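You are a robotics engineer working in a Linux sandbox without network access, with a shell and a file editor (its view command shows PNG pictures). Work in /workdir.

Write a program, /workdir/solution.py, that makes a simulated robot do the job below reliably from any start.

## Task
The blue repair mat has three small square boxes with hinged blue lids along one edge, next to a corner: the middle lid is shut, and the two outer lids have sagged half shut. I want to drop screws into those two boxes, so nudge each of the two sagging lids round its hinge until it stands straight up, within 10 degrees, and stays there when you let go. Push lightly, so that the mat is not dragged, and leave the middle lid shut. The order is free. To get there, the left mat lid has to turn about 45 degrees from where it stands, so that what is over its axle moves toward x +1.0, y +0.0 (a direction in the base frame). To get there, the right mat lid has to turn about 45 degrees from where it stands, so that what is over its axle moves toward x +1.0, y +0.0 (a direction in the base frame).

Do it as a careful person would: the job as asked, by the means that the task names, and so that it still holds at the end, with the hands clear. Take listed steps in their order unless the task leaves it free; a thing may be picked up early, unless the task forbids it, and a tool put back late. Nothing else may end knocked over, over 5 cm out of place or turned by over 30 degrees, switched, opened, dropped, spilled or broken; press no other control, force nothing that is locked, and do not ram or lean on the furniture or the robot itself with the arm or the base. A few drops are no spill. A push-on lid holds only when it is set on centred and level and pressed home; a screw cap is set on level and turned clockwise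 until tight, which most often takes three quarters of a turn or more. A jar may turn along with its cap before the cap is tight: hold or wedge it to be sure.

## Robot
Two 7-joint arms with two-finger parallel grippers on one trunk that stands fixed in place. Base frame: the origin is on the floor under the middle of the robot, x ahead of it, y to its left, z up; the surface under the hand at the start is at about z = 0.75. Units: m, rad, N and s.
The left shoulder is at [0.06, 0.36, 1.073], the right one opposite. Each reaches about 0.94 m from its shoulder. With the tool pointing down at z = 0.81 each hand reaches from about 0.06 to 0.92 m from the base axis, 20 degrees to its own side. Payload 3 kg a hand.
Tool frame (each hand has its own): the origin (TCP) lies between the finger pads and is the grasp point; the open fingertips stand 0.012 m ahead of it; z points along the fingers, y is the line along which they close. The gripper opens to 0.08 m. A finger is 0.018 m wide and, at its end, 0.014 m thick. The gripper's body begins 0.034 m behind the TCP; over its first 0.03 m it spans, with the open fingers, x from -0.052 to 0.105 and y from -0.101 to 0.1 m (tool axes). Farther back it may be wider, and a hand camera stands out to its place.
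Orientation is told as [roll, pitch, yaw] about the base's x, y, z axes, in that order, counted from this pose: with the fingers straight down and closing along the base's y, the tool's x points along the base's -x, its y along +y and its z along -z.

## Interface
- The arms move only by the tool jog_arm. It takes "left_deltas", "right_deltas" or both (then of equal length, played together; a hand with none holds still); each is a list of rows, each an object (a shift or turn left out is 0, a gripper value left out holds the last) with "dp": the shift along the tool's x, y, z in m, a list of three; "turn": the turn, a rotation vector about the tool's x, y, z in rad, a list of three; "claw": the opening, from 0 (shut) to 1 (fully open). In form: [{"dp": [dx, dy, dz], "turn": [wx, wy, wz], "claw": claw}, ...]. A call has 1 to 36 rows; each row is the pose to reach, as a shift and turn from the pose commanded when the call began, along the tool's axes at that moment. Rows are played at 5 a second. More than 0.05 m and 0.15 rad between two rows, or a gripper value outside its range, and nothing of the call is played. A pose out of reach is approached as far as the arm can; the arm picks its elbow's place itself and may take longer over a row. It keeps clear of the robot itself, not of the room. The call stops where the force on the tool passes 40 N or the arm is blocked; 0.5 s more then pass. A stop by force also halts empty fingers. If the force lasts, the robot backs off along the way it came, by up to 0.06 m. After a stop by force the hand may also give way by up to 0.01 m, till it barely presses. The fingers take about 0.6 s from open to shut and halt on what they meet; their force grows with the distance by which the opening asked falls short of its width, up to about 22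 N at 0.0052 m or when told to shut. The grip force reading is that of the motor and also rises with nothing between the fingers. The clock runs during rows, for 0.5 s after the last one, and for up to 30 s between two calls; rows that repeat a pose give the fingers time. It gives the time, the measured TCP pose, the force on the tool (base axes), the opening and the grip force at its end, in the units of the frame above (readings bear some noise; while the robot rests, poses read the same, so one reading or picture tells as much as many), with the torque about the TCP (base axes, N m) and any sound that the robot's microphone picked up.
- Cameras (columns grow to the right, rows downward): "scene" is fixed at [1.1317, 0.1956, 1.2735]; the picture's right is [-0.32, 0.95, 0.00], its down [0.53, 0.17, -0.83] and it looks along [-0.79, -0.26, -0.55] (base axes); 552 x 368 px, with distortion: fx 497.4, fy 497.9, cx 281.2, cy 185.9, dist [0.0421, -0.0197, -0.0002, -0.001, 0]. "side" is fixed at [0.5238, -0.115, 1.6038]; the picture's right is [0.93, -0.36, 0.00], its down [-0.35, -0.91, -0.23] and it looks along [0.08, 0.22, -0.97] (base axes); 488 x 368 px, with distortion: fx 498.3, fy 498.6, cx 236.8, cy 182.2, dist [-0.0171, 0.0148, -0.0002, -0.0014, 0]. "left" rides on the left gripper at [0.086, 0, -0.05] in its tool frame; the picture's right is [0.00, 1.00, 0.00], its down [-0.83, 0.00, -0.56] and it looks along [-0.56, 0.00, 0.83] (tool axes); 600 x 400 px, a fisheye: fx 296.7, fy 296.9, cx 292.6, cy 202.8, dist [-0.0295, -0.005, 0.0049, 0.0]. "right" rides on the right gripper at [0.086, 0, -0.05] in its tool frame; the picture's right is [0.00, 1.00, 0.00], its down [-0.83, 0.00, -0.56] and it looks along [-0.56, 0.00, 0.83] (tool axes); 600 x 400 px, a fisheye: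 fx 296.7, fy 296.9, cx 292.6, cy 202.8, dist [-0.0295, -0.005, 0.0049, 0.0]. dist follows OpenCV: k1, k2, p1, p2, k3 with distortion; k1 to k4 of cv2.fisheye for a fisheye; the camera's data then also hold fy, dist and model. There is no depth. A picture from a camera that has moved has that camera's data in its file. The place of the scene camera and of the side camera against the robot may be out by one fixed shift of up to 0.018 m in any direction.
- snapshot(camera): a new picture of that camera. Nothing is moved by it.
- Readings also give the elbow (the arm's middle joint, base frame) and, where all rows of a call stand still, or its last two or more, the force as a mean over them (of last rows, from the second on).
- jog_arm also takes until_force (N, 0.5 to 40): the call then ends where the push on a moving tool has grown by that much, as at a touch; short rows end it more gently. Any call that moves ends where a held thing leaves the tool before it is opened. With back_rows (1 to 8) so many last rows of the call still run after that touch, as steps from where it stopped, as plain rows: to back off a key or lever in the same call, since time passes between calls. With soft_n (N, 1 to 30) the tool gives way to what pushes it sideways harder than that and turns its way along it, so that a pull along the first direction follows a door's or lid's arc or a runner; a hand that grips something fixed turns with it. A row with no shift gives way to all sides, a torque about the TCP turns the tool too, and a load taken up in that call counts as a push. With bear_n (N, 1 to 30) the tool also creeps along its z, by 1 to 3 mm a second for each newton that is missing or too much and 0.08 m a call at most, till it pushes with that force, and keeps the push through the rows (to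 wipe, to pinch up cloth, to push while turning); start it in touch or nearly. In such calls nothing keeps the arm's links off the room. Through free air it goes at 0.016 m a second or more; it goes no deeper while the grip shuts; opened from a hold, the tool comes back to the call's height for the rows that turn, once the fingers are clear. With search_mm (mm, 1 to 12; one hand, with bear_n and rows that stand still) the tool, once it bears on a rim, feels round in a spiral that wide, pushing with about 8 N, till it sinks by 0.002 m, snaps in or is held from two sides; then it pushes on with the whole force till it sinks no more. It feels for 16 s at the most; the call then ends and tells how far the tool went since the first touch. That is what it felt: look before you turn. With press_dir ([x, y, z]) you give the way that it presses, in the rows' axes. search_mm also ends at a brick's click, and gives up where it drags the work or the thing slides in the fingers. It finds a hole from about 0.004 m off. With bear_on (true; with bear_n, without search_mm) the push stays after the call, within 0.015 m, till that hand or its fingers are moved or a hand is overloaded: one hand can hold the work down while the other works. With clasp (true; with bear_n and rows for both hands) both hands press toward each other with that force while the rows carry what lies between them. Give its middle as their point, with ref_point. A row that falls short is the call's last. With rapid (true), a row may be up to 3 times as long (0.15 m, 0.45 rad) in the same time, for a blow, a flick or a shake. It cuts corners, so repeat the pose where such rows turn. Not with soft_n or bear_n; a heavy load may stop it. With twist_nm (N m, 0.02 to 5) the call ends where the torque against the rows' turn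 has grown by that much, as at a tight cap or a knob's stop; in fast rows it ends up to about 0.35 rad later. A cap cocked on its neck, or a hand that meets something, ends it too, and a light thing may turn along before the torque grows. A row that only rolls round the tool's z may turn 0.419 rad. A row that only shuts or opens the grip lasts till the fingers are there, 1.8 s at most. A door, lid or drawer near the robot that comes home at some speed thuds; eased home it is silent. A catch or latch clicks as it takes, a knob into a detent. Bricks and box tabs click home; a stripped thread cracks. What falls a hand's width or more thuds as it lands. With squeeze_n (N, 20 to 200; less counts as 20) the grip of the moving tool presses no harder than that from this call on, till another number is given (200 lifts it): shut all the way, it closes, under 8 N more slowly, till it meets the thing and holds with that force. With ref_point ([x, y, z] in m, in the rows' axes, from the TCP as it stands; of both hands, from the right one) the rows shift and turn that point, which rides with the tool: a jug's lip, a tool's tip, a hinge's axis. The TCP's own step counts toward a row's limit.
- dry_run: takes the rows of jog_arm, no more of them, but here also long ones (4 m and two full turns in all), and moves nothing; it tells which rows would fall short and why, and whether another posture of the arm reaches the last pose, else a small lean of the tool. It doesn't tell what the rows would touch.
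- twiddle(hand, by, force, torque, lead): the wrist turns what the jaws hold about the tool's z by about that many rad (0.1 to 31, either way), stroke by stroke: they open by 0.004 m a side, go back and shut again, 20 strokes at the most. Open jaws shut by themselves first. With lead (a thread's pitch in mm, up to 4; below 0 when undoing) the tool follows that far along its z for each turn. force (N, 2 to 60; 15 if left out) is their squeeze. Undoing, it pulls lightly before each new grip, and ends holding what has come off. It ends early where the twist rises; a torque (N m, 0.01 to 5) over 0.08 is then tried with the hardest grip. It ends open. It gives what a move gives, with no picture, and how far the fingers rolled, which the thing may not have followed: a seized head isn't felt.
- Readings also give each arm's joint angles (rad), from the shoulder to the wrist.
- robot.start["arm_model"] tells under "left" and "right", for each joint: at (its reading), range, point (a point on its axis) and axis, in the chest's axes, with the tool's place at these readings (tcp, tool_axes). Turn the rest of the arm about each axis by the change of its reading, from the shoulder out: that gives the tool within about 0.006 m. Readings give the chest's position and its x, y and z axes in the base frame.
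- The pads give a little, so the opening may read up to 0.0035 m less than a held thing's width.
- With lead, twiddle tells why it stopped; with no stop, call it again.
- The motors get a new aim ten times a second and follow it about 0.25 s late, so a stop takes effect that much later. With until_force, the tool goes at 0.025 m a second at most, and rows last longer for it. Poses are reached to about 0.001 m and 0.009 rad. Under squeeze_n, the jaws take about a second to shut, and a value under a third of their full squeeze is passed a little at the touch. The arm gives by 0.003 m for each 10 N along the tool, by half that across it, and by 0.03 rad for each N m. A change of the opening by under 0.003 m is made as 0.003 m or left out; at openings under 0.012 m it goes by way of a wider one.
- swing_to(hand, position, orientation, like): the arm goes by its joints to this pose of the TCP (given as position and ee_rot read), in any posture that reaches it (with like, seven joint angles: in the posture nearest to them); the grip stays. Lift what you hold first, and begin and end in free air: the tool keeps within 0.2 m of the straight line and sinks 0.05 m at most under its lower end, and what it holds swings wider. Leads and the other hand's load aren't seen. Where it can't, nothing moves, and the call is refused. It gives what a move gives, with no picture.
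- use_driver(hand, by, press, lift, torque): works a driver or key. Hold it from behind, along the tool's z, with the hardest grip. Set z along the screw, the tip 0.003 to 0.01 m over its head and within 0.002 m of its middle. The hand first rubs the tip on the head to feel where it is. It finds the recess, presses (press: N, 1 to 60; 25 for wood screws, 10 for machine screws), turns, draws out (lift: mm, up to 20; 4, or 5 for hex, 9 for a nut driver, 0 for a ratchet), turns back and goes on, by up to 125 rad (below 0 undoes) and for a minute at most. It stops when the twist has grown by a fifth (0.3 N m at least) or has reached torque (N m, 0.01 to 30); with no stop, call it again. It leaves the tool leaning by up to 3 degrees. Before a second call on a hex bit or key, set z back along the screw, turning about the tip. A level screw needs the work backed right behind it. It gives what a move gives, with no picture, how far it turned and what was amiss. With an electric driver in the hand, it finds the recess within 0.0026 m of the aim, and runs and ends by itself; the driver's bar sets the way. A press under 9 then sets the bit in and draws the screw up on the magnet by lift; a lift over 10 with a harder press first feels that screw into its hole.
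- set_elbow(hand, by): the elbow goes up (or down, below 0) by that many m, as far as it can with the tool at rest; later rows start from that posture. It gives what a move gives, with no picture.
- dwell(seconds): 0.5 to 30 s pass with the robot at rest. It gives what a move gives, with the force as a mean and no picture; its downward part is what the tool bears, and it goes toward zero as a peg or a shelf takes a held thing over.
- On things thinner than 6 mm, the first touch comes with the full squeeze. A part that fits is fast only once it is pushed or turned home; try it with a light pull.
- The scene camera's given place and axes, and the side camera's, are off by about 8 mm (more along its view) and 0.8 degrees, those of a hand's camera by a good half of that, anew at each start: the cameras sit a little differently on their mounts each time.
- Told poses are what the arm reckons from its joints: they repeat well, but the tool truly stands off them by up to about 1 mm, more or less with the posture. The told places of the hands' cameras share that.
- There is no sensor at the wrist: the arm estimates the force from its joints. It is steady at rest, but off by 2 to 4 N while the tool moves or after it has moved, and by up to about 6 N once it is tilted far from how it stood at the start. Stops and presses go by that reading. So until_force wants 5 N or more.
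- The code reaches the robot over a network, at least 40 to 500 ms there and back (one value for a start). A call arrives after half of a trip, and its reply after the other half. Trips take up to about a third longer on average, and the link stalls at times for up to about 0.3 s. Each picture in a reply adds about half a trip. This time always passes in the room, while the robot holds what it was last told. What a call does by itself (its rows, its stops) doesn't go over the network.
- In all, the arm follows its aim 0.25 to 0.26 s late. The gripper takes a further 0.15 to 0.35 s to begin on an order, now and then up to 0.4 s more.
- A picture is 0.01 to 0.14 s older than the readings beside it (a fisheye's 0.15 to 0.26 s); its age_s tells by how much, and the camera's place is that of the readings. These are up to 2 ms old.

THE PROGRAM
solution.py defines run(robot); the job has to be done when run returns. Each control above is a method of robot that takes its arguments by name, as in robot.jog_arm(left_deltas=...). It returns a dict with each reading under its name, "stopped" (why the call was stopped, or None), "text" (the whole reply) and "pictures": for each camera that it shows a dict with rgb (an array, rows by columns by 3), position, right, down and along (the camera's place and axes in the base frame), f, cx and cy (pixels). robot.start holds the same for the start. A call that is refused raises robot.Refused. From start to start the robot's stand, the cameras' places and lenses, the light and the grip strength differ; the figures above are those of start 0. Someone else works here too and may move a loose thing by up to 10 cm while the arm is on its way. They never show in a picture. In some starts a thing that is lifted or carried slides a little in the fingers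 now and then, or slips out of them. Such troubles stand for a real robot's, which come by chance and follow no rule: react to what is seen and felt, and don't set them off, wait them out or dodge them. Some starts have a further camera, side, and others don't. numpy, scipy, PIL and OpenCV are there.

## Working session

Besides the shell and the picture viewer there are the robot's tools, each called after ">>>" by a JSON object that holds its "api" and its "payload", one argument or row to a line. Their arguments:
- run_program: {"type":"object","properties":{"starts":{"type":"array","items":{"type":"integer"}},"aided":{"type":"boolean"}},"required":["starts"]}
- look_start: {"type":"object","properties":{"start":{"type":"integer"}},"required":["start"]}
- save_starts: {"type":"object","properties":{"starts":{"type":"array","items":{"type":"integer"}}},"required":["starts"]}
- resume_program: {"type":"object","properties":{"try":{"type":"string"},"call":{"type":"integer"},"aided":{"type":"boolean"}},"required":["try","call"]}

Start 0 reads:
time_s: 0.0
left_position: [0.5469, 0.2558, 1.0074]
left_ee_rot: [-0.002, 0.0, 0.002]
left_ft_force: [0.0, 0.0, 0.0]
left_torque: [0.0, 0.0, 0.0]
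left_width: 0.0801
left_grasp_force: 0.1
left_joint angles: [0.093, -0.072, 0.117, 2.328, 0.012, 0.883, 0.204]
left_elbow: [0.1179, 0.3452, 1.3939]
right_position: [0.6249, -0.2619, 0.9914]
right_ee_rot: [0.0, 0.0, 0.0]
right_ft_force: [0.0, 0.0, 0.0]
right_torque: [0.0, 0.0, 0.0]
right_width: 0.0801
right_grasp_force: 0.0
right_joint angles: [0.087, 0.164, 0.087, 2.075, -0.017, 0.904, 0.185]
right_elbow: [0.191, -0.3409, 1.371]
chest position: [0.0, -0.0001, 1.0731]
chest axes: [[1.0, -0.0002, 0.0], [0.0002, 1.0, 0.0], [0.0, 0.0, 1.0]]
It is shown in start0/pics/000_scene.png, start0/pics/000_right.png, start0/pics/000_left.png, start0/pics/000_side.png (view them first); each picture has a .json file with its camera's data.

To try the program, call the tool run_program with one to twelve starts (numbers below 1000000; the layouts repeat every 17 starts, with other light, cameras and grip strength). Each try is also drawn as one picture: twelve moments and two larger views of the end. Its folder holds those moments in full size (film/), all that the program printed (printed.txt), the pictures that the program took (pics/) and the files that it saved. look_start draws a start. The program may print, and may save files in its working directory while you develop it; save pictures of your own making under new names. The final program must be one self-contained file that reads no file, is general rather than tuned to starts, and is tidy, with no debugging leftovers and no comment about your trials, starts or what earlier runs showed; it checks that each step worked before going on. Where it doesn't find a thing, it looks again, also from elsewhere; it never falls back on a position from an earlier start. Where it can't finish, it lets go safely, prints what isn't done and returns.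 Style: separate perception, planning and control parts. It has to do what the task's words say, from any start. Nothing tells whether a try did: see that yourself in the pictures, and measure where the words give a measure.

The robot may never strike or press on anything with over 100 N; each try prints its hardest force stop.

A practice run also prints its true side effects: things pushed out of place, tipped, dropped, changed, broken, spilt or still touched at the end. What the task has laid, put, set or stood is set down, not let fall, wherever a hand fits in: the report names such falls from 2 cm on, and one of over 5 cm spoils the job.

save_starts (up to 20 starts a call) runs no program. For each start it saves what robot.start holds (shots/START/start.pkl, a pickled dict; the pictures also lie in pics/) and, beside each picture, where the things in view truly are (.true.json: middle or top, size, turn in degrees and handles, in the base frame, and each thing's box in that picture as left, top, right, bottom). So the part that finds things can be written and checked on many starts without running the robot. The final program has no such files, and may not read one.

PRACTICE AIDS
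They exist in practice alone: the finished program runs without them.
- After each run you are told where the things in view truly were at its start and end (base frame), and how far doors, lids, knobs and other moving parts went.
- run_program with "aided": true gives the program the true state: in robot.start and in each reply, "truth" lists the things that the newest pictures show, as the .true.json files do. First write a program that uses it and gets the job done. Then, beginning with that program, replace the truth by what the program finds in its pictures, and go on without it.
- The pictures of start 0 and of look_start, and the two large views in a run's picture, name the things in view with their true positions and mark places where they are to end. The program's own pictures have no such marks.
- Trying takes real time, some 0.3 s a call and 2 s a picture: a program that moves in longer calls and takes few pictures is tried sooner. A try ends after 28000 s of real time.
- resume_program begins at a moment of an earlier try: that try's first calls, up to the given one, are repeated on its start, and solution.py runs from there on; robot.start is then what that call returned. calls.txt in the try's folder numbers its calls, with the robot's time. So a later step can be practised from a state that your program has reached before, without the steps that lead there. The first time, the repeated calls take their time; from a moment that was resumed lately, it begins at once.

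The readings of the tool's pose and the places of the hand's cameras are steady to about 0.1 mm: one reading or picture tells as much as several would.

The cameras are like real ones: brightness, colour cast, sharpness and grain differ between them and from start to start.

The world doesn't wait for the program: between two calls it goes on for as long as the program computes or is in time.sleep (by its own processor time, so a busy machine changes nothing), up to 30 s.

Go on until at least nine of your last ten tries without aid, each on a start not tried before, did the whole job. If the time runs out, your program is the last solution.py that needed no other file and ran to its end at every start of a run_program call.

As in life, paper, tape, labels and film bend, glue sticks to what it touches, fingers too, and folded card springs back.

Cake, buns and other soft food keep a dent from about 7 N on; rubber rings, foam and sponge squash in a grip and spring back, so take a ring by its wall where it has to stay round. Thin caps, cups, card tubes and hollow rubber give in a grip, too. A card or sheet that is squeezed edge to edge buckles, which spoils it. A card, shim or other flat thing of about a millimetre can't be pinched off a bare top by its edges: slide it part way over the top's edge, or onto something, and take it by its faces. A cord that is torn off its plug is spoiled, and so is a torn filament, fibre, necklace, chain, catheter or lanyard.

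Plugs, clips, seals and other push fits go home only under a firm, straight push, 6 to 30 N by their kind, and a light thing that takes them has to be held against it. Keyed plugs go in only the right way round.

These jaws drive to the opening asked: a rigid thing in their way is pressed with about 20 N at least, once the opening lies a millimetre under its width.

```bash
cd /workdir; ls -laR . | head -60; cat start0/pics/*.json
```

```text
.:
total 16
drwxr-xr-x  4 agent agent 4096 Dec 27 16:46 .
drwxr-xr-x 22 root  root  4096 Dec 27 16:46 ..
drwxr-xr-x  2 agent agent 4096 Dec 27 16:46 pics
drwxr-xr-x  3 agent agent 4096 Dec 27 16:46 start0

./pics:
total 8
drwxr-xr-x 2 agent agent 4096 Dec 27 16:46 .
drwxr-xr-x 4 agent agent 4096 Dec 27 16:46 ..

./start0:
total 12
drwxr-xr-x 3 agent agent 4096 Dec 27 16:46 .
drwxr-xr-x 4 agent agent 4096 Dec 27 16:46 ..
drwxr-xr-x 2 agent agent 4096 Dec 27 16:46 pics

./start0/pics:
total 1272
drwxr-xr-x 2 agent agent   4096 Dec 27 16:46 .
drwxr-xr-x 3 agent agent   4096 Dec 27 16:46 ..
-rw-r--r-- 1 agent agent    264 Jan  1  1970 000_left.json
-rw-r--r-- 1 agent agent 337407 Jan  1  1970 000_left.png
-rw-r--r-- 1 agent agent    268 Jan  1  1970 000_right.json
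-rw-r--r-- 1 agent agent 320098 Jan  1  1970 000_right.png
-rw-r--r-- 1 agent agent    277 Jan  1  1970 000_scene.json
-rw-r--r-- 1 agent agent 324939 Jan  1  1970 000_scene.png
-rw-r--r-- 1 agent agent    278 Jan  1  1970 000_side.json
-rw-r--r-- 1 agent agent 284970 Jan  1  1970 000_side.png
{"position": [0.4601, 0.2561, 1.0582], "right": [-0.0016, 1.0, -0.001], "down": [0.8265, 0.0019, 0.563], "along": [0.563, 0.0001, -0.8265], "f": 296.7, "cx": 292.6, "cy": 202.8, "fy": 296.9, "dist": [-0.0295, -0.005, 0.0049, 0.0], "model": "fisheye", "age_s": 0.2}{"position": [0.5386, -0.2626, 1.0433], "right": [0.0012, 1.0, 0.0005], "down": [0.827, -0.0012, 0.5622], "along": [0.5622, -0.0002, -0.827], "f": 296.7, "cx": 292.6, "cy": 202.8, "fy": 296.9, "dist": [-0.0295, -0.005, 0.0049, 0.0], "model": "fisheye", "age_s": 0.184}{"position": [1.1317, 0.1956, 1.2735], "right": [-0.3155, 0.9489, 0.0], "down": [0.5259, 0.1749, -0.8324], "along": [-0.7898, -0.2626, -0.5542], "f": 497.4, "cx": 281.2, "cy": 185.9, "fy": 497.9, "dist": [0.0421, -0.0197, -0.0002, -0.001, 0], "model": "radial", "age_s": 0.098}{"position": [0.5238, -0.115, 1.6038], "right": [0.9335, -0.3586, 0.0], "down": [-0.3489, -0.9084, -0.2305], "along": [0.0826, 0.2152, -0.9731], "f": 498.3, "cx": 236.8, "cy": 182.2, "fy": 498.6, "dist": [-0.0171, 0.0148, -0.0002, -0.0014, 0], "model": "radial", "age_s": 0.112}
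```

View /workdir/start0/pics/000_scene.png

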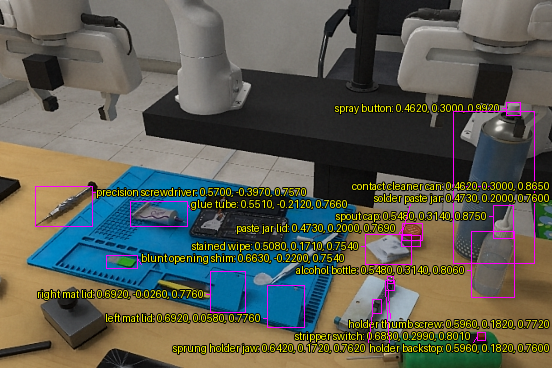

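View /workdir/start0/pics/000_right.png

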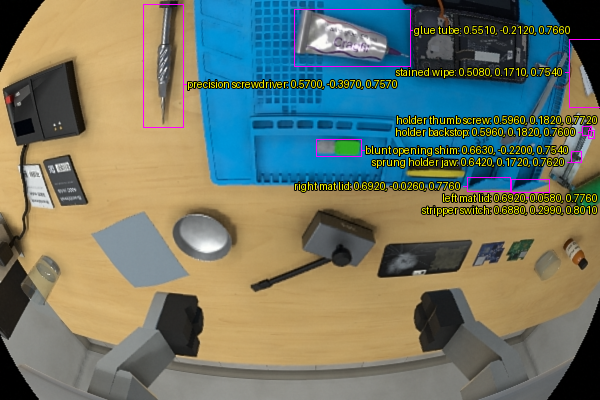

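View /workdir/start0/pics/000_left.png

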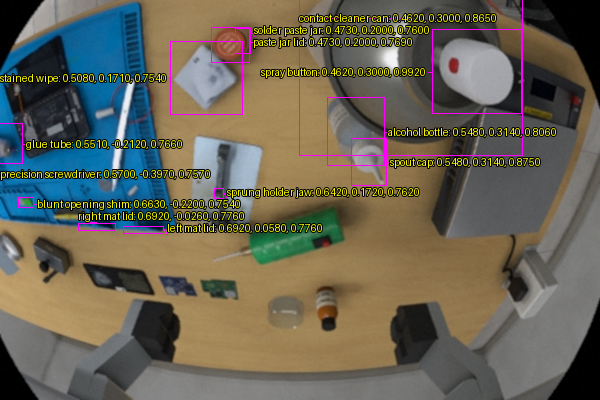

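View /workdir/start0/pics/000_side.png

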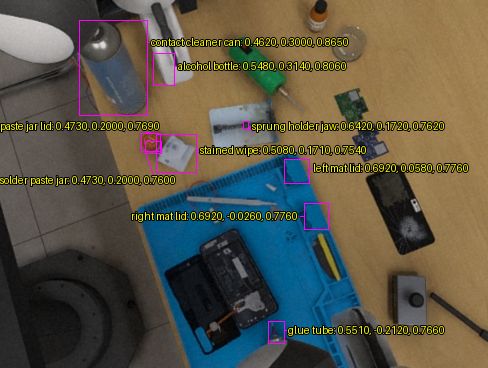

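>>> {"api": "save_starts", "payload": {
  "starts": [0,1,2,3,4,5,6,7,8,9,10,11,12,13,14,15,16]
}}

```text
shots/0: start.pkl, pics/000_scene.true.json, pics/000_right.true.json, pics/000_left.true.json, pics/000_side.true.json
shots/1: start.pkl, pics/000_scene.true.json, pics/000_right.true.json, pics/000_left.true.json, pics/000_side.true.json
shots/2: start.pkl, pics/000_scene.true.json, pics/000_right.true.json, pics/000_left.true.json, pics/000_side.true.json
shots/3: start.pkl, pics/000_scene.true.json, pics/000_right.true.json, pics/000_left.true.json, pics/000_side.true.json
shots/4: start.pkl, pics/000_scene.true.json, pics/000_right.true.json, pics/000_left.true.json, pics/000_side.true.json
shots/5: start.pkl, pics/000_scene.true.json, pics/000_right.true.json, pics/000_left.true.json, pics/000_side.true.json
shots/6: start.pkl, pics/000_scene.true.json, pics/000_right.true.json, pics/000_left.true.json, pics/000_side.true.json
shots/7: start.pkl, pics/000_scene.true.json, pics/000_right.true.json, pics/000_left.true.json, pics/000_side.true.json
shots/8: start.pkl, pics/000_scene.true.json, pics/000_right.true.json, pics/000_left.true.json, pics/000_side.true.json
shots/9: start.pkl, pics/000_scene.true.json, pics/000_right.true.json, pics/000_left.true.json, pics/000_side.true.json
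shots/10: start.pkl, pics/000_scene.true.json, pics/000_right.true.json, pics/000_left.true.json, pics/000_side.true.json
shots/11: start.pkl, pics/000_scene.true.json, pics/000_right.true.json, pics/000_left.true.json, pics/000_side.true.json
shots/12: start.pkl, pics/000_scene.true.json, pics/000_right.true.json, pics/000_left.true.json, pics/000_side.true.json
shots/13: start.pkl, pics/000_scene.true.json, pics/000_right.true.json, pics/000_left.true.json, pics/000_side.true.json
shots/14: start.pkl, pics/000_scene.true.json, pics/000_right.true.json, pics/000_left.true.json, pics/000_side.true.json
shots/15: start.pkl, pics/000_scene.true.json, pics/000_right.true.json, pics/000_left.true.json, pics/000_side.true.json
shots/16: start.pkl, pics/000_scene.true.json, pics/000_right.true.json, pics/000_left.true.json, pics/000_side.true.json
```

```bash
cd /workdir; ls shots shots/0 shots/0/pics; cat shots/0/pics/*scene.true.json; nproc; python3 -c "import cv2,scipy,numpy,sys;print(cv2.__version__,scipy.__version__,numpy.__version__,sys.version)"; pip list 2>/dev/null
```

```text
shots:
0
1
10
11
12
13
14
15
16
2
3
4
5
6
7
8
9

shots/0:
pics
start.pkl

shots/0/pics:
000_left.json
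000_left.png
000_left.true.json
000_right.json
000_right.png
000_right.true.json
000_scene.json
000_scene.png
000_scene.true.json
000_side.json
000_side.png
000_side.true.json
{"time_s": 0.0, "things": [{"name": "left mat lid", "centre": [0.692, 0.058, 0.776], "handles": [[0.674, 0.058, 0.794]], "moves": "turns", "axis": [0.0, 1.0, 0.0], "pivot": [0.709, 0.058, 0.759], "now": 45.0, "shut_open": [0.0, 150.0], "box": [267, 285, 304, 327]}, {"name": "right mat lid", "centre": [0.692, -0.026, 0.776], "handles": [[0.674, -0.026, 0.794]], "moves": "turns", "axis": [0.0, 1.0, 0.0], "pivot": [0.709, -0.026, 0.759], "now": 45.0, "shut_open": [0.0, 150.0], "box": [210, 271, 245, 312]}, {"name": "spray button", "centre": [0.462, 0.3, 0.992], "handles": [[0.462, 0.3, 0.999]], "moves": "slides", "axis": [0.0, 0.0, -1.0], "now": -0.0, "shut_open": [0.0, 0.003], "box": [506, 102, 520, 115]}, {"name": "spout cap", "centre": [0.548, 0.314, 0.875], "size": [0.022, 0.022, 0.046], "yaw": -90.0, "tilt": 0, "foot_top_z": [0.852, 0.898], "box": [493, 205, 513, 238]}, {"name": "contact cleaner can", "centre": [0.462, 0.3, 0.865], "size": [0.066, 0.066, 0.231], "yaw": -90.0, "tilt": 0, "foot_top_z": [0.75, 0.981], "box": [453, 111, 534, 263]}, {"name": "alcohol bottle", "centre": [0.548, 0.314, 0.806], "size": [0.039, 0.039, 0.113], "yaw": -90.0, "tilt": 0, "foot_top_z": [0.75, 0.863], "box": [471, 231, 514, 297]}, {"name": "blunt opening shim", "centre": [0.663, -0.22, 0.754], "size": [0.046, 0.017, 0.003], "yaw": -90.0, "tilt": 0, "foot_top_z": [0.753, 0.756], "box": [106, 255, 137, 268]}, {"name": "glue tube", "centre": [0.551, -0.212, 0.766], "size": [0.042, 0.027, 0.106], "yaw": 171.0, "tilt": 90, "foot_top_z": [0.753, 0.78], "box": [130, 201, 187, 226]}, {"name": "holder thumb screw", "centre":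 [0.596, 0.182, 0.772], "handles": [[0.596, 0.182, 0.772]], "moves": "turns", "axis": [0.0, 0.0, -1.0], "pivot": [0.596, 0.182, 0.77], "now": 0.0, "shut_open": [0.0, 360.0], "box": [387, 276, 393, 283]}, {"name": "paste jar lid", "centre": [0.473, 0.2, 0.769], "size": [0.032, 0.032, 0.009], "yaw": -90.0, "tilt": 0, "foot_top_z": [0.764, 0.774], "box": [402, 223, 422, 240]}, {"name": "stripper switch", "centre": [0.688, 0.299, 0.801], "handles": [[0.688, 0.299, 0.802]], "moves": "slides", "axis": [0.37, -0.93, 0.0], "now": 0.0, "shut_open": [0.0, 0.008], "box": [477, 332, 485, 340]}, {"name": "holder backstop", "centre": [0.596, 0.182, 0.76], "handles": [[0.596, 0.182, 0.761]], "moves": "slides", "axis": [0.98, -0.22, 0.0], "now": 0.0, "shut_open": [0.0, 0.02], "box": [385, 280, 394, 290]}, {"name": "solder paste jar", "centre": [0.473, 0.2, 0.76], "size": [0.031, 0.031, 0.021], "yaw": -90.0, "tilt": 0, "foot_top_z": [0.75, 0.771], "box": [401, 235, 420, 246]}, {"name": "stained wipe", "centre": [0.508, 0.171, 0.754], "corners": [[0.544, 0.167, 0.753], [0.511, 0.204, 0.755], [0.472, 0.169, 0.754], [0.507, 0.132, 0.751]], "top_z": 0.764, "own_corners": [[0.513, 0.139, 0.75], [0.507, 0.132, 0.751], [0.5, 0.139, 0.752], [0.5, 0.148, 0.753]], "lies_open": 0.31, "box": [365, 234, 411, 264]}, {"name": "sprung holder jaw", "centre": [0.642, 0.172, 0.762], "handles": [[0.643, 0.172, 0.766]], "moves": "slides", "axis": [-0.98, 0.22, 0.0], "now": -0.0, "shut_open": [0.0, 0.024], "box": [372, 299, 381, 313]}, {"name": "precision screwdriver", "centre": [0.57, -0.397, 0.757], "size": [0.013, 0.013, 0.126], "yaw": 81.0, "tilt": 92, "foot_top_z": [0.749, 0.765], "box": [35, 186, 92, 226]}]}2
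4.12.0 1.16.1 2.3.5 3.13.15 (main, Aug  5 2026, 12:25:43) [GCC 15.3.0]
```

```bash
cd /workdir; cat > /tmp/a.py <<'E'
import pickle,json,glob,numpy as np
from PIL import Image
for s in range(17):
    d=pickle.load(open(f'shots/{s}/start.pkl','rb'))
    if s==0:
        for k,v in d.items():
            if k!='pictures': print(k,repr(v)[:2500])
        for k,v in d['pictures'].items(): print(k,{a:(b if a!='rgb' else b.shape) for a,b in v.items()})
    th={}
    for f in glob.glob(f'shots/{s}/pics/*.true.json'):
        for t in json.load(open(f))['things']: th[t['name']]=t
    print(s,list(d['pictures']),d['left_position'],d['right_position'],d['left_ee_rot'],d['right_ee_rot'])
    for n in th:
        if 'mat' in n: print('   ',{k:v for k,v in th[n].items() if k not in('box','moves')})
ims=[Image.open(f'shots/{s}/pics/000_scene.png') for s in range(17)]
print([i.size for i in ims])
for k in range(2):
    M=Image.new('RGB',(600*3,400*3))
    for i,im in enumerate(ims[k*9:k*9+9]): M.paste(im,(i%3*600,i//3*400))
    M.save(f'/tmp/m{k}.png')
E
python3 /tmp/a.py
```

```text
stopped None
text 'time_s: 0.0\nleft_position: [0.5469, 0.2558, 1.0074]\nleft_ee_rot: [-0.002, 0.0, 0.002]\nleft_ft_force: [0.0, 0.0, 0.0]\nleft_torque: [0.0, 0.0, 0.0]\nleft_width: 0.0801\nleft_grasp_force: 0.1\nleft_joint angles: [0.093, -0.072, 0.117, 2.328, 0.012, 0.883, 0.204]\nleft_elbow: [0.1179, 0.3452, 1.3939]\nright_position: [0.6249, -0.2619, 0.9914]\nright_ee_rot: [0.0, 0.0, 0.0]\nright_ft_force: [0.0, 0.0, 0.0]\nright_torque: [0.0, 0.0, 0.0]\nright_width: 0.0801\nright_grasp_force: 0.0\nright_joint angles: [0.087, 0.164, 0.087, 2.075, -0.017, 0.904, 0.185]\nright_elbow: [0.191, -0.3409, 1.371]\nchest position: [0.0, -0.0001, 1.0731]\nchest axes: [[1.0, -0.0002, 0.0], [0.0002, 1.0, 0.0], [0.0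, 0.0, 1.0]]'
time_s 0.0
left_position [0.5469, 0.2558, 1.0074]
left_ee_rot [-0.002, 0.0, 0.002]
left_ft_force [0.0, 0.0, 0.0]
left_torque [0.0, 0.0, 0.0]
left_width 0.0801
left_grasp_force 0.1
left_joint angles [0.093, -0.072, 0.117, 2.328, 0.012, 0.883, 0.204]
left_elbow [0.1179, 0.3452, 1.3939]
right_position [0.6249, -0.2619, 0.9914]
right_ee_rot [0.0, 0.0, 0.0]
right_ft_force [0.0, 0.0, 0.0]
right_torque [0.0, 0.0, 0.0]
right_width 0.0801
right_grasp_force 0.0
right_joint angles [0.087, 0.164, 0.087, 2.075, -0.017, 0.904, 0.185]
right_elbow [0.191, -0.3409, 1.371]
chest position [0.0, -0.0001, 1.0731]
chest axes [[1.0, -0.0002, 0.0], [0.0002, 1.0, 0.0], [0.0, 0.0, 1.0]]
arm_model {'left': {'at': [0.09285, -0.07086, 0.11676, 2.32792, 0.01222, 0.88296, 0.2042], 'range': [[-2.86234, 2.86234], [-1.72788, 1.72788], [-2.86234, 2.86234], [0.10472, 3.03687], [-2.86234, 2.86234], [-0.57596, 3.12414], [-3.64774, 2.07694]], 'point': [[0.06, 0.36, 0.0], [0.06, 0.36, 0.0], [0.0377, 0.3621, 0.3152], [0.1182, 0.3449, 0.321], [0.4602, 0.2738, 0.1413], [0.4602, 0.2738, 0.1413], [0.5465, 0.256, 0.0344]], 'axis': [[0.0, 0.0, -1.0], [0.0927, 0.9957, 0.0], [0.0705, -0.0066, -0.9975], [0.2079, 0.9781, 0.0082], [-0.7575, 0.1556, 0.634], [0.2002, 0.9797, -0.0012], [-0.0008, 0.0014, 1.0]], 'slides': [False, False, False, False, False, False, False], 'tcp': [0.5465, 0.2559, -0.0656], 'tool_axes': [[-1.0, -0.0026, -0.0008], [-0.0026, 1.0, -0.0014], [0.0008, -0.0014, -1.0]]}, 'right': {'at': [0.08744, 0.16371, 0.08709, 2.07502, -0.01798, 0.90338, 0.185], 'range': [[-2.86234, 2.86234], [-1.72788, 1.72788], [-2.86234, 2.86234], [0.10472, 3.03687], [-2.86234, 2.86234], [-0.57596, 3.12414], [-3.64774, 2.07694]], 'point': [[0.06, -0.36, 0.0], [0.06, -0.36, 0.0], [0.1113, -0.3555, 0.3118], [0.1914,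 -0.3413, 0.2984], [0.5384, -0.278, 0.1256], [0.5384, -0.278, 0.1256], [0.6249, -0.2618, 0.0186]], 'axis': [[0.0, 0.0, 1.0], [-0.0873, 0.9962, 0.0], [0.1623, 0.0142, 0.9866], [-0.1725, 0.9849, 0.0142], [0.7722, 0.1442, -0.6188], [-0.1835, 0.983, 0.0001], [0.0001, 0.0001, -1.0]], 'slides': [False, False, False, False, False, False, False], 'tcp': [0.6249, -0.2618, -0.0814], 'tool_axes': [[-1.0, 0.0005, -0.0001], [0.0004, 1.0, 0.0001], [0.0001, 0.0001, -1.0]]}}
scene {'position': array([1.1317, 0.1956, 1.2735]), 'right': array([-0.3155,  0.9489,  0.    ]), 'down': array([ 0.5259,  0.1749, -0.8324]), 'along': array([-0.7898, -0.2626, -0.5542]), 'f': 497.4, 'cx': 281.2, 'cy': 185.9, 'fy': 497.9, 'dist': array([ 0.0421, -0.0197, -0.0002, -0.001 ,  0.    ]), 'model': 'radial', 'age_s': 0.098, 'rgb': (368, 552, 3)}
right {'position': array([ 0.5386, -0.2626,  1.0433]), 'right': array([1.2e-03, 1.0e+00, 5.0e-04]), 'down': array([ 0.827 , -0.0012,  0.5622]), 'along': array([ 5.622e-01, -2.000e-04, -8.270e-01]), 'f': 296.7, 'cx': 292.6, 'cy': 202.8, 'fy': 296.9, 'dist': array([-0.0295, -0.005 ,  0.0049,  0.    ]), 'model': 'fisheye', 'age_s': 0.184, 'rgb': (400, 600, 3)}
left {'position': array([0.4601, 0.2561, 1.0582]), 'right': array([-0.0016,  1.    , -0.001 ]), 'down': array([0.8265, 0.0019, 0.563 ]), 'along': array([ 5.630e-01,  1.000e-04, -8.265e-01]), 'f': 296.7, 'cx': 292.6, 'cy': 202.8, 'fy': 296.9, 'dist': array([-0.0295, -0.005 ,  0.0049,  0.    ]), 'model': 'fisheye', 'age_s': 0.2, 'rgb': (400, 600, 3)}
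side {'position': array([ 0.5238, -0.115 ,  1.6038]), 'right': array([ 0.9335, -0.3586,  0.    ]), 'down': array([-0.3489, -0.9084, -0.2305]), 'along': array([ 0.0826,  0.2152, -0.9731]), 'f': 498.3, 'cx': 236.8, 'cy': 182.2, 'fy': 498.6, 'dist': array([-0.0171,  0.0148, -0.0002, -0.0014,  0.    ]), 'model': 'radial', 'age_s': 0.112, 'rgb': (368, 488, 3)}
0 ['scene', 'right', 'left', 'side'] [0.5469, 0.2558, 1.0074] [0.6249, -0.2619, 0.9914] [-0.002, 0.0, 0.002] [0.0, 0.0, 0.0]
    {'name': 'left mat lid', 'centre': [0.692, 0.058, 0.776], 'handles': [[0.674, 0.058, 0.794]], 'axis': [0.0, 1.0, 0.0], 'pivot': [0.709, 0.058, 0.759], 'now': 45.0, 'shut_open': [0.0, 150.0]}
    {'name': 'right mat lid', 'centre': [0.692, -0.026, 0.776], 'handles': [[0.674, -0.026, 0.794]], 'axis': [0.0, 1.0, 0.0], 'pivot': [0.709, -0.026, 0.759], 'now': 45.0, 'shut_open': [0.0, 150.0]}
1 ['scene', 'right', 'left', 'side'] [0.4976, 0.2805, 1.0465] [0.6009, -0.3018, 0.9727] [0.0, 0.0, 0.002] [0.0, 0.0, 0.0]
    {'name': 'left mat lid', 'centre': [0.642, 0.059, 0.776], 'handles': [[0.624, 0.059, 0.794]], 'axis': [0.0, 1.0, 0.0], 'pivot': [0.659, 0.059, 0.759], 'now': 45.0, 'shut_open': [0.0, 150.0]}
    {'name': 'right mat lid', 'centre': [0.642, -0.026, 0.776], 'handles': [[0.624, -0.026, 0.794]], 'axis': [0.0, 1.0, 0.0], 'pivot': [0.659, -0.026, 0.759], 'now': 45.0, 'shut_open': [0.0, 150.0]}
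    {'name': 'silicone repair mat', 'centre': [0.51, -0.13, 0.754], 'size': [0.461, 0.3, 0.008], 'yaw': -90.0, 'tilt': 0, 'foot_top_z': [0.75, 0.758]}
2 ['scene', 'right', 'left', 'side'] [0.5225, 0.2211, 1.0417] [0.5471, -0.3247, 1.019] [0.0, 0.002, 0.0] [0.0, 0.0, 0.0]
    {'name': 'left mat lid', 'centre': [0.642, 0.009, 0.776], 'handles': [[0.624, 0.009, 0.794]], 'axis': [0.0, 1.0, 0.0], 'pivot': [0.659, 0.009, 0.759], 'now': 45.0, 'shut_open': [0.0, 150.0]}
    {'name': 'right mat lid', 'centre': [0.642, -0.076, 0.776], 'handles': [[0.624, -0.076, 0.794]], 'axis': [0.0, 1.0, 0.0], 'pivot': [0.659, -0.076, 0.759], 'now': 45.0, 'shut_open': [0.0, 150.0]}
3 ['scene', 'right', 'left', 'side'] [0.5091, 0.281, 0.9407] [0.531, -0.1888, 0.9829] [0.0, 0.0, 0.0] [-0.002, 0.0, -0.002]
    {'name': 'left mat lid', 'centre': [0.692, 0.059, 0.776], 'handles': [[0.674, 0.059, 0.794]], 'axis': [0.0, 1.0, 0.0], 'pivot': [0.709, 0.059, 0.759], 'now': 45.0, 'shut_open': [0.0, 150.0]}
    {'name': 'right mat lid', 'centre': [0.692, -0.026, 0.776], 'handles': [[0.674, -0.026, 0.794]], 'axis': [0.0, 1.0, 0.0], 'pivot': [0.709, -0.026, 0.759], 'now': 45.0, 'shut_open': [0.0, 150.0]}
    {'name': 'silicone repair mat', 'centre': [0.56, -0.13, 0.754], 'size': [0.461, 0.3, 0.008], 'yaw': -90.0, 'tilt': 0, 'foot_top_z': [0.75, 0.758]}
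4 ['scene', 'right', 'left', 'side'] [0.5076, 0.2883, 0.9644] [0.5604, -0.2189, 1.0449] [0.0, 0.0, 0.0] [-0.001, 0.0, 0.0]
    {'name': 'left mat lid', 'centre': [0.642, 0.058, 0.776], 'handles': [[0.624, 0.058, 0.794]], 'axis': [0.0, 1.0, 0.0], 'pivot': [0.659, 0.058, 0.759], 'now': 45.0, 'shut_open': [0.0, 150.0]}
    {'name': 'right mat lid', 'centre': [0.642, -0.026, 0.776], 'handles': [[0.624, -0.026, 0.794]], 'axis': [0.0, 1.0, 0.0], 'pivot': [0.659, -0.026, 0.759], 'now': 45.0, 'shut_open': [0.0, 150.0]}
5 ['scene', 'right', 'left', 'side'] [0.4887, 0.176, 0.9569] [0.4753, -0.2747, 0.9849] [0.0, 0.0, 0.0] [0.0, 0.0, 0.0]
    {'name': 'left mat lid', 'centre': [0.642, 0.008, 0.776], 'handles': [[0.624, 0.008, 0.794]], 'axis': [0.0, 1.0, 0.0], 'pivot': [0.659, 0.008, 0.759], 'now': 45.0, 'shut_open': [0.0, 150.0]}
    {'name': 'right mat lid', 'centre': [0.642, -0.076, 0.776], 'handles': [[0.624, -0.076, 0.794]], 'axis': [0.0, 1.0, 0.0], 'pivot': [0.659, -0.076, 0.759], 'now': 45.0, 'shut_open': [0.0, 150.0]}
6 ['scene', 'right', 'left', 'side'] [0.5329, 0.2562, 0.9412] [0.5456, -0.1705, 0.9829] [0.0, 0.002, 0.0] [0.0, 0.0, 0.0]
    {'name': 'left mat lid', 'centre': [0.692, 0.058, 0.776], 'handles': [[0.674, 0.058, 0.794]], 'axis': [0.0, 1.0, 0.0], 'pivot': [0.709, 0.058, 0.759], 'now': 45.0, 'shut_open': [0.0, 150.0]}
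    {'name': 'right mat lid', 'centre': [0.692, -0.026, 0.776], 'handles': [[0.674, -0.026, 0.794]], 'axis': [0.0, 1.0, 0.0], 'pivot': [0.709, -0.026, 0.759], 'now': 45.0, 'shut_open': [0.0, 150.0]}
    {'name': 'silicone repair mat', 'centre': [0.56, -0.131, 0.754], 'size': [0.461, 0.3, 0.008], 'yaw': -90.0, 'tilt': 0, 'foot_top_z': [0.75, 0.758]}
7 ['scene', 'right', 'left', 'side'] [0.6056, 0.2518, 1.0217] [0.585, -0.2594, 0.9583] [0.0, 0.0, 0.0] [0.0, 0.0, 0.0]
    {'name': 'left mat lid', 'centre': [0.642, 0.058, 0.776], 'handles': [[0.624, 0.058, 0.794]], 'axis': [0.0, 1.0, 0.0], 'pivot': [0.659, 0.058, 0.759], 'now': 45.0, 'shut_open': [0.0, 150.0]}
    {'name': 'right mat lid', 'centre': [0.642, -0.026, 0.776], 'handles': [[0.624, -0.026, 0.794]], 'axis': [0.0, 1.0, 0.0], 'pivot': [0.659, -0.026, 0.759], 'now': 45.0, 'shut_open': [0.0, 150.0]}
    {'name': 'silicone repair mat', 'centre': [0.51, -0.131, 0.754], 'size': [0.461, 0.3, 0.008], 'yaw': -90.0, 'tilt': 0, 'foot_top_z': [0.75, 0.758]}
8 ['scene', 'right', 'left', 'side'] [0.6079, 0.1539, 0.9689] [0.482, -0.2312, 0.9636] [0.0, 0.0, 0.0] [0.0, 0.002, 0.0]
    {'name': 'left mat lid', 'centre': [0.642, 0.009, 0.776], 'handles': [[0.624, 0.009, 0.794]], 'axis': [0.0, 1.0, 0.0], 'pivot': [0.659, 0.009, 0.759], 'now': 45.0, 'shut_open': [0.0, 150.0]}
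    {'name': 'right mat lid', 'centre': [0.642, -0.076, 0.776], 'handles': [[0.624, -0.076, 0.794]], 'axis': [0.0, 1.0, 0.0], 'pivot': [0.659, -0.076, 0.759], 'now': 45.0, 'shut_open': [0.0, 150.0]}
    {'name': 'silicone repair mat', 'centre': [0.51, -0.18, 0.754], 'size': [0.461, 0.3, 0.008], 'yaw': -90.0, 'tilt': 0, 'foot_top_z': [0.75, 0.758]}
9 ['scene', 'right', 'left', 'side'] [0.46, 0.2535, 1.0428] [0.5666, -0.2813, 0.9848] [0.0, 0.0, 0.0] [-0.002, -0.002, 0.0]
    {'name': 'left mat lid', 'centre': [0.692, 0.058, 0.776], 'handles': [[0.674, 0.058, 0.794]], 'axis': [0.0, 1.0, 0.0], 'pivot': [0.709, 0.058, 0.759], 'now': 45.0, 'shut_open': [0.0, 150.0]}
    {'name': 'right mat lid', 'centre': [0.692, -0.026, 0.776], 'handles': [[0.674, -0.026, 0.794]], 'axis': [0.0, 1.0, 0.0], 'pivot': [0.709, -0.026, 0.759], 'now': 45.0, 'shut_open': [0.0, 150.0]}
    {'name': 'silicone repair mat', 'centre': [0.56, -0.131, 0.754], 'size': [0.461, 0.3, 0.008], 'yaw': -90.0, 'tilt': 0, 'foot_top_z': [0.75, 0.758]}
10 ['scene', 'right', 'left', 'side'] [0.5591, 0.2068, 1.0168] [0.5658, -0.1852, 0.9821] [0.0, 0.0, 0.0] [0.002, 0.0, 0.0]
    {'name': 'left mat lid', 'centre': [0.642, 0.058, 0.776], 'handles': [[0.624, 0.058, 0.794]], 'axis': [0.0, 1.0, 0.0], 'pivot': [0.659, 0.058, 0.759], 'now': 45.0, 'shut_open': [0.0, 150.0]}
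    {'name': 'right mat lid', 'centre': [0.642, -0.026, 0.776], 'handles': [[0.624, -0.026, 0.794]], 'axis': [0.0, 1.0, 0.0], 'pivot': [0.659, -0.026, 0.759], 'now': 45.0, 'shut_open': [0.0, 150.0]}
    {'name': 'silicone repair mat', 'centre': [0.51, -0.131, 0.754], 'size': [0.461, 0.3, 0.008], 'yaw': -90.0, 'tilt': 0, 'foot_top_z': [0.75, 0.758]}
11 ['scene', 'right', 'left', 'side'] [0.5324, 0.1695, 1.0333] [0.5083, -0.2832, 0.9857] [0.0, 0.0, 0.0] [0.002, 0.002, 0.0]
    {'name': 'left mat lid', 'centre': [0.642, 0.008, 0.776], 'handles': [[0.624, 0.008, 0.794]], 'axis': [0.0, 1.0, 0.0], 'pivot': [0.659, 0.008, 0.759], 'now': 45.0, 'shut_open': [0.0, 150.0]}
    {'name': 'right mat lid', 'centre': [0.642, -0.076, 0.776], 'handles': [[0.624, -0.076, 0.794]], 'axis': [0.0, 1.0, 0.0], 'pivot': [0.659, -0.076, 0.759], 'now': 45.0, 'shut_open': [0.0, 150.0]}
    {'name': 'silicone repair mat', 'centre': [0.51, -0.181, 0.754], 'size': [0.461, 0.3, 0.008], 'yaw': -90.0, 'tilt': 0, 'foot_top_z': [0.75, 0.758]}
12 ['scene', 'right', 'left', 'side'] [0.4907, 0.1862, 1.0071] [0.6244, -0.262, 1.0208] [0.0, 0.001, -0.009] [0.0, -0.002, 0.0]
    {'name': 'left mat lid', 'centre': [0.642, 0.058, 0.776], 'handles': [[0.624, 0.058, 0.794]], 'axis': [0.0, 1.0, 0.0], 'pivot': [0.659, 0.058, 0.759], 'now': 45.0, 'shut_open': [0.0, 150.0]}
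    {'name': 'right mat lid', 'centre': [0.642, -0.026, 0.776], 'handles': [[0.624, -0.026, 0.794]], 'axis': [0.0, 1.0, 0.0], 'pivot': [0.659, -0.026, 0.759], 'now': 45.0, 'shut_open': [0.0, 150.0]}
13 ['scene', 'right', 'left', 'side'] [0.5198, 0.1392, 1.0221] [0.5424, -0.2197, 1.0401] [0.0, -0.002, 0.0] [0.0, 0.0, 0.0]
    {'name': 'left mat lid', 'centre': [0.642, 0.008, 0.776], 'handles': [[0.624, 0.008, 0.794]], 'axis': [0.0, 1.0, 0.0], 'pivot': [0.659, 0.008, 0.759], 'now': 45.0, 'shut_open': [0.0, 150.0]}
    {'name': 'right mat lid', 'centre': [0.642, -0.076, 0.776], 'handles': [[0.624, -0.076, 0.794]], 'axis': [0.0, 1.0, 0.0], 'pivot': [0.659, -0.076, 0.759], 'now': 45.0, 'shut_open': [0.0, 150.0]}
14 ['scene', 'right', 'left', 'side'] [0.5776, 0.2374, 0.9573] [0.4955, -0.2405, 1.0356] [0.0, 0.002, -0.002] [0.0, 0.002, 0.0]
    {'name': 'left mat lid', 'centre': [0.642, 0.008, 0.776], 'handles': [[0.624, 0.008, 0.794]], 'axis': [0.0, 1.0, 0.0], 'pivot': [0.659, 0.008, 0.759], 'now': 45.0, 'shut_open': [0.0, 150.0]}
    {'name': 'right mat lid', 'centre': [0.642, -0.076, 0.776], 'handles': [[0.624, -0.076, 0.794]], 'axis': [0.0, 1.0, 0.0], 'pivot': [0.659, -0.076, 0.759], 'now': 45.0, 'shut_open': [0.0, 150.0]}
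15 ['scene', 'right', 'left', 'side'] [0.5905, 0.2247, 0.9466] [0.5148, -0.2464, 1.0095] [0.0, 0.0, 0.0] [0.0, 0.0, 0.0]
    {'name': 'left mat lid', 'centre': [0.642, 0.009, 0.776], 'handles': [[0.624, 0.009, 0.794]], 'axis': [0.0, 1.0, 0.0], 'pivot': [0.659, 0.009, 0.759], 'now': 45.0, 'shut_open': [0.0, 150.0]}
    {'name': 'right mat lid', 'centre': [0.642, -0.076, 0.776], 'handles': [[0.624, -0.076, 0.794]], 'axis': [0.0, 1.0, 0.0], 'pivot': [0.659, -0.076, 0.759], 'now': 45.0, 'shut_open': [0.0, 150.0]}
16 ['scene', 'right', 'left', 'side'] [0.6443, 0.2424, 0.9393] [0.5591, -0.2566, 1.0136] [0.0, 0.0, 0.0] [0.0, 0.0, 0.0]
    {'name': 'left mat lid', 'centre': [0.642, 0.008, 0.776], 'handles': [[0.624, 0.008, 0.794]], 'axis': [0.0, 1.0, 0.0], 'pivot': [0.659, 0.008, 0.759], 'now': 45.0, 'shut_open': [0.0, 150.0]}
    {'name': 'right mat lid', 'centre': [0.642, -0.076, 0.776], 'handles': [[0.624, -0.076, 0.794]], 'axis': [0.0, 1.0, 0.0], 'pivot': [0.659, -0.076, 0.759], 'now': 45.0, 'shut_open': [0.0, 150.0]}
[(552, 368), (552, 368), (552, 368), (552, 368), (552, 368), (552, 368), (552, 368), (552, 368), (552, 368), (552, 368), (552, 368), (552, 368), (552, 368), (552, 368), (552, 368), (552, 368), (552, 368)]
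```

View /tmp/m0.png

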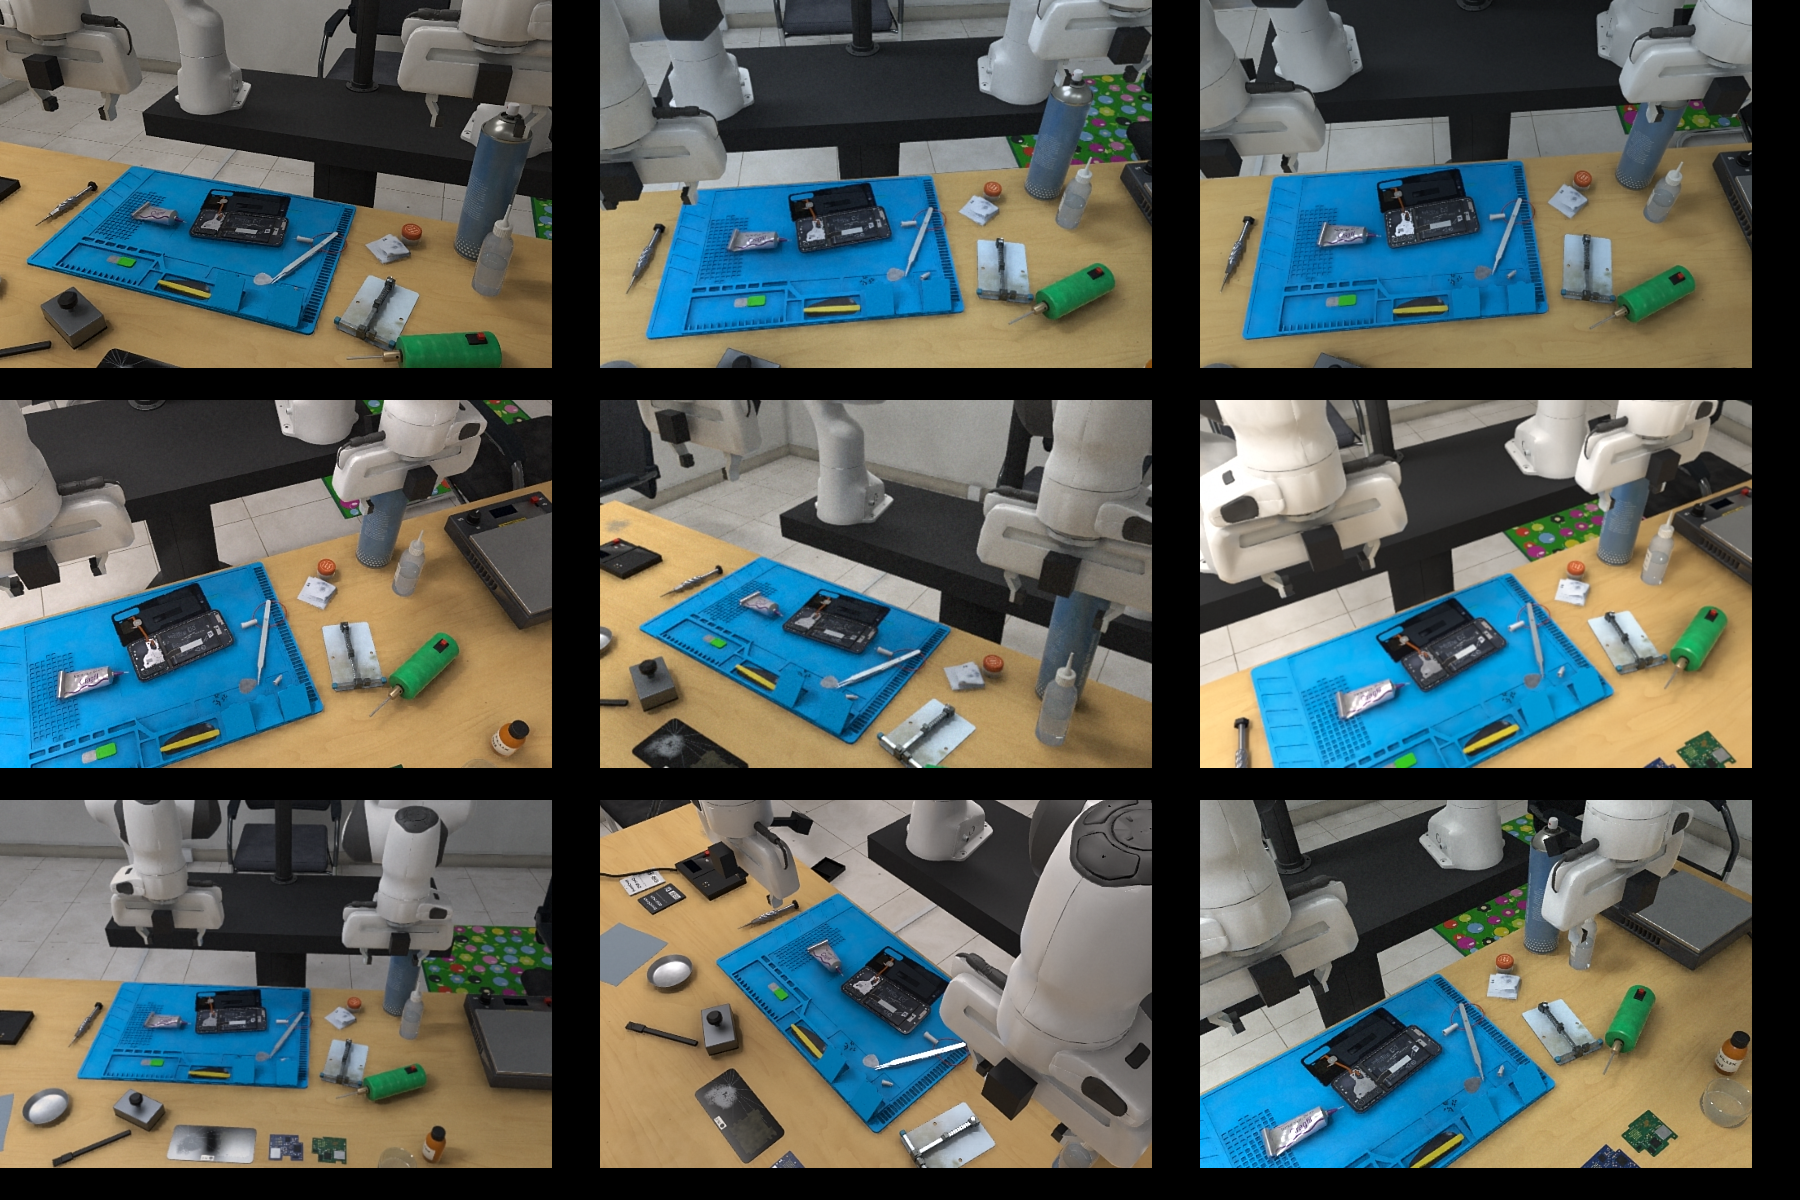

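View /tmp/m1.png

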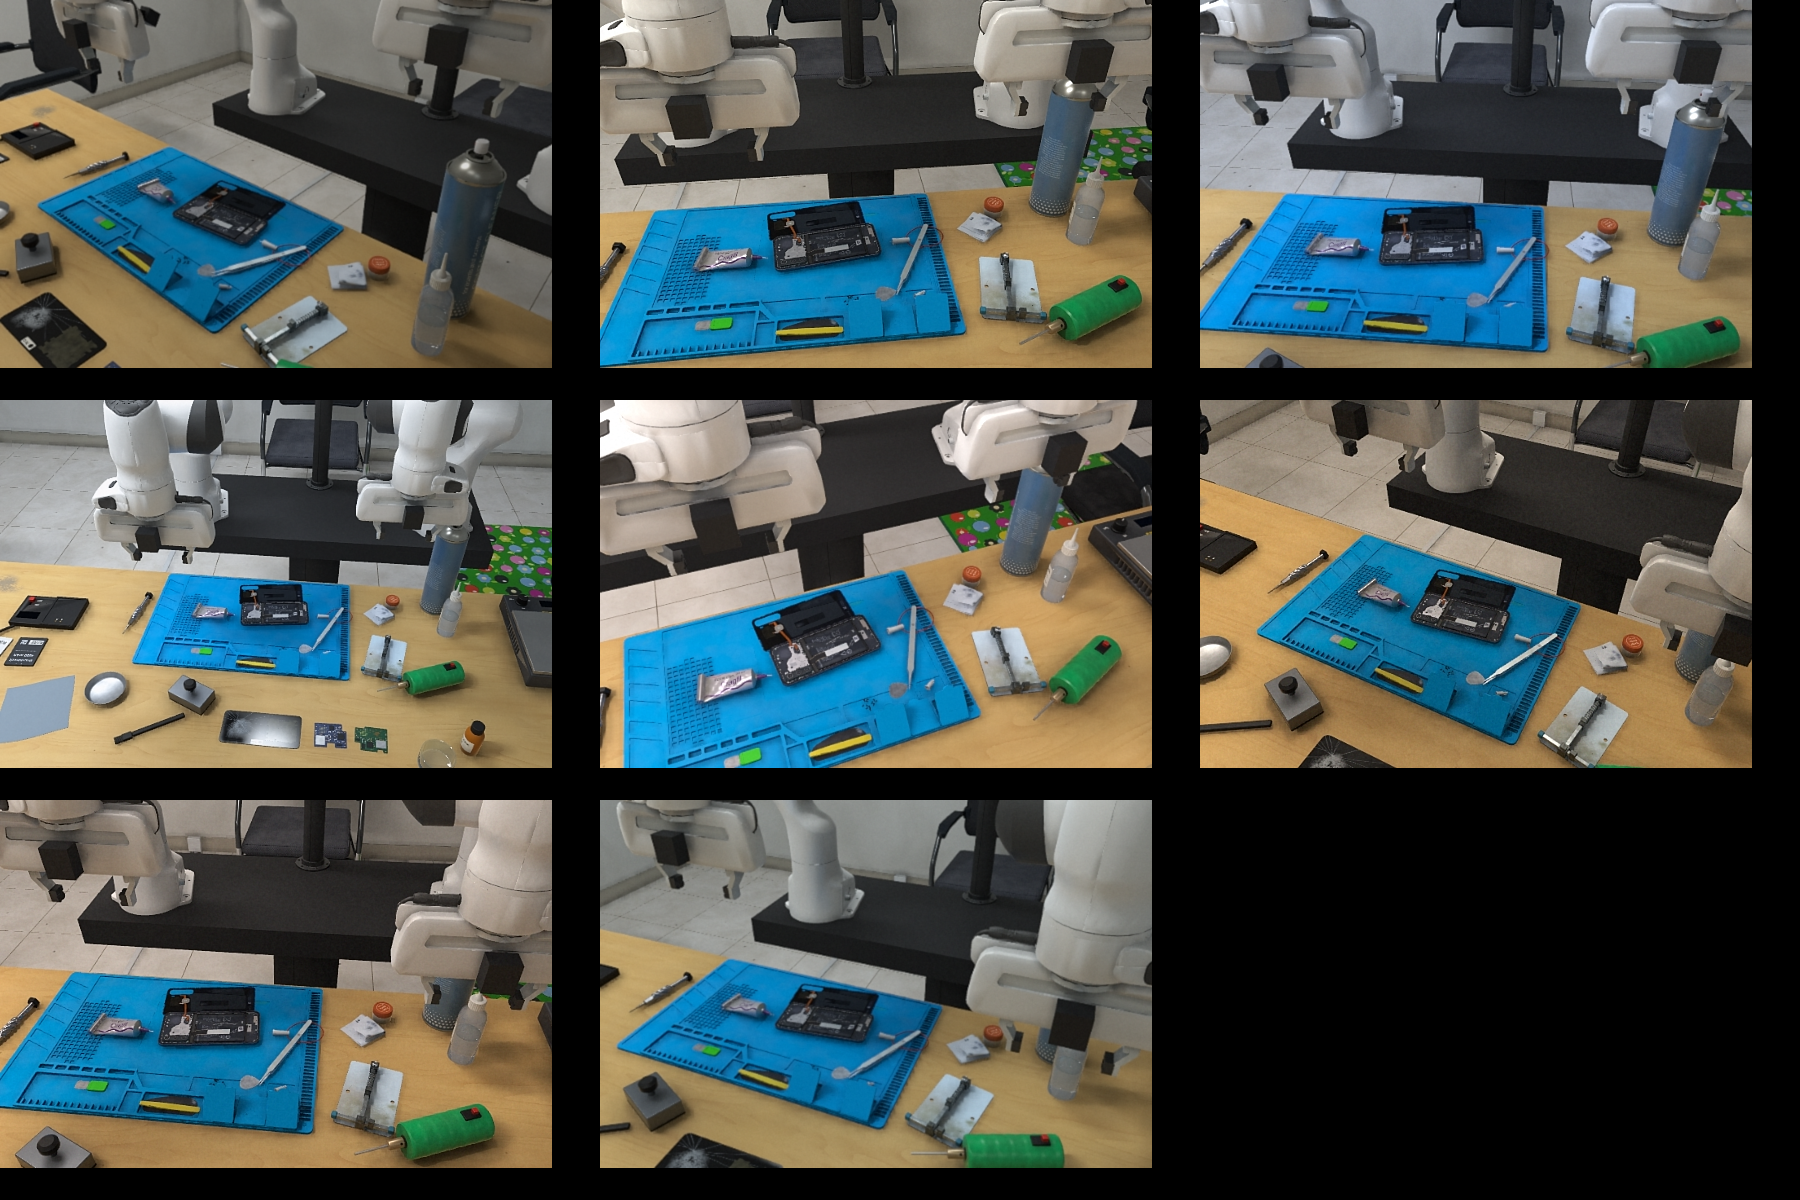

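```bash
cd /workdir; cat > /tmp/a.py <<'E'
import pickle,json,glob,numpy as np
from PIL import Image
M=Image.new('RGB',(1800,1200))
k=0
for s,c in [(0,'scene'),(7,'scene'),(10,'scene'),(4,'scene'),(0,'side'),(3,'right')]:
    th={t['name']:t for t in json.load(open(f'shots/{s}/pics/000_{c}.true.json'))['things']}
    b=np.array([th[n]['box'] for n in th if 'mat lid' in n])
    cx=(b[:,0].min()+b[:,2].max())//2; cy=(b[:,1].min()+b[:,3].max())//2
    im=Image.open(f'shots/{s}/pics/000_{c}.png').crop((cx-75,cy-75,cx+75,cy+75)).resize((600,600),Image.BICUBIC)
    M.paste(im,(k%3*600,k//3*600));k+=1
M.save('/tmp/m.png')
th={}
for f in glob.glob(f'shots/1/pics/*.true.json'):
    for t in json.load(open(f))['things']: th[t['name']]=t
for n in th: print(n,th[n]['centre'],th[n].get('size'))
E
python3 /tmp/a.py
```

```text
left mat lid [0.642, 0.059, 0.776] None
right mat lid [0.642, -0.026, 0.776] None
spray button [0.412, 0.3, 0.992] None
spout cap [0.498, 0.314, 0.875] [0.022, 0.022, 0.046]
contact cleaner can [0.412, 0.3, 0.865] [0.066, 0.066, 0.231]
blunt opening shim [0.613, -0.22, 0.754] [0.046, 0.017, 0.003]
glue tube [0.501, -0.212, 0.766] [0.042, 0.027, 0.106]
alcohol bottle [0.498, 0.315, 0.806] [0.039, 0.039, 0.113]
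precision screwdriver [0.52, -0.397, 0.757] [0.013, 0.013, 0.126]
press weight [0.735, -0.21, 0.776] [0.08, 0.048, 0.052]
steel parts dish [0.735, -0.385, 0.758] [0.08, 0.078, 0.015]
screwdriver swivel cap [0.455, -0.386, 0.759] None
stripper switch [0.638, 0.299, 0.801] None
silicone repair mat [0.51, -0.13, 0.754] [0.461, 0.3, 0.008]
holder thumb screw [0.546, 0.182, 0.772] None
paste jar lid [0.423, 0.2, 0.769] [0.032, 0.032, 0.009]
```

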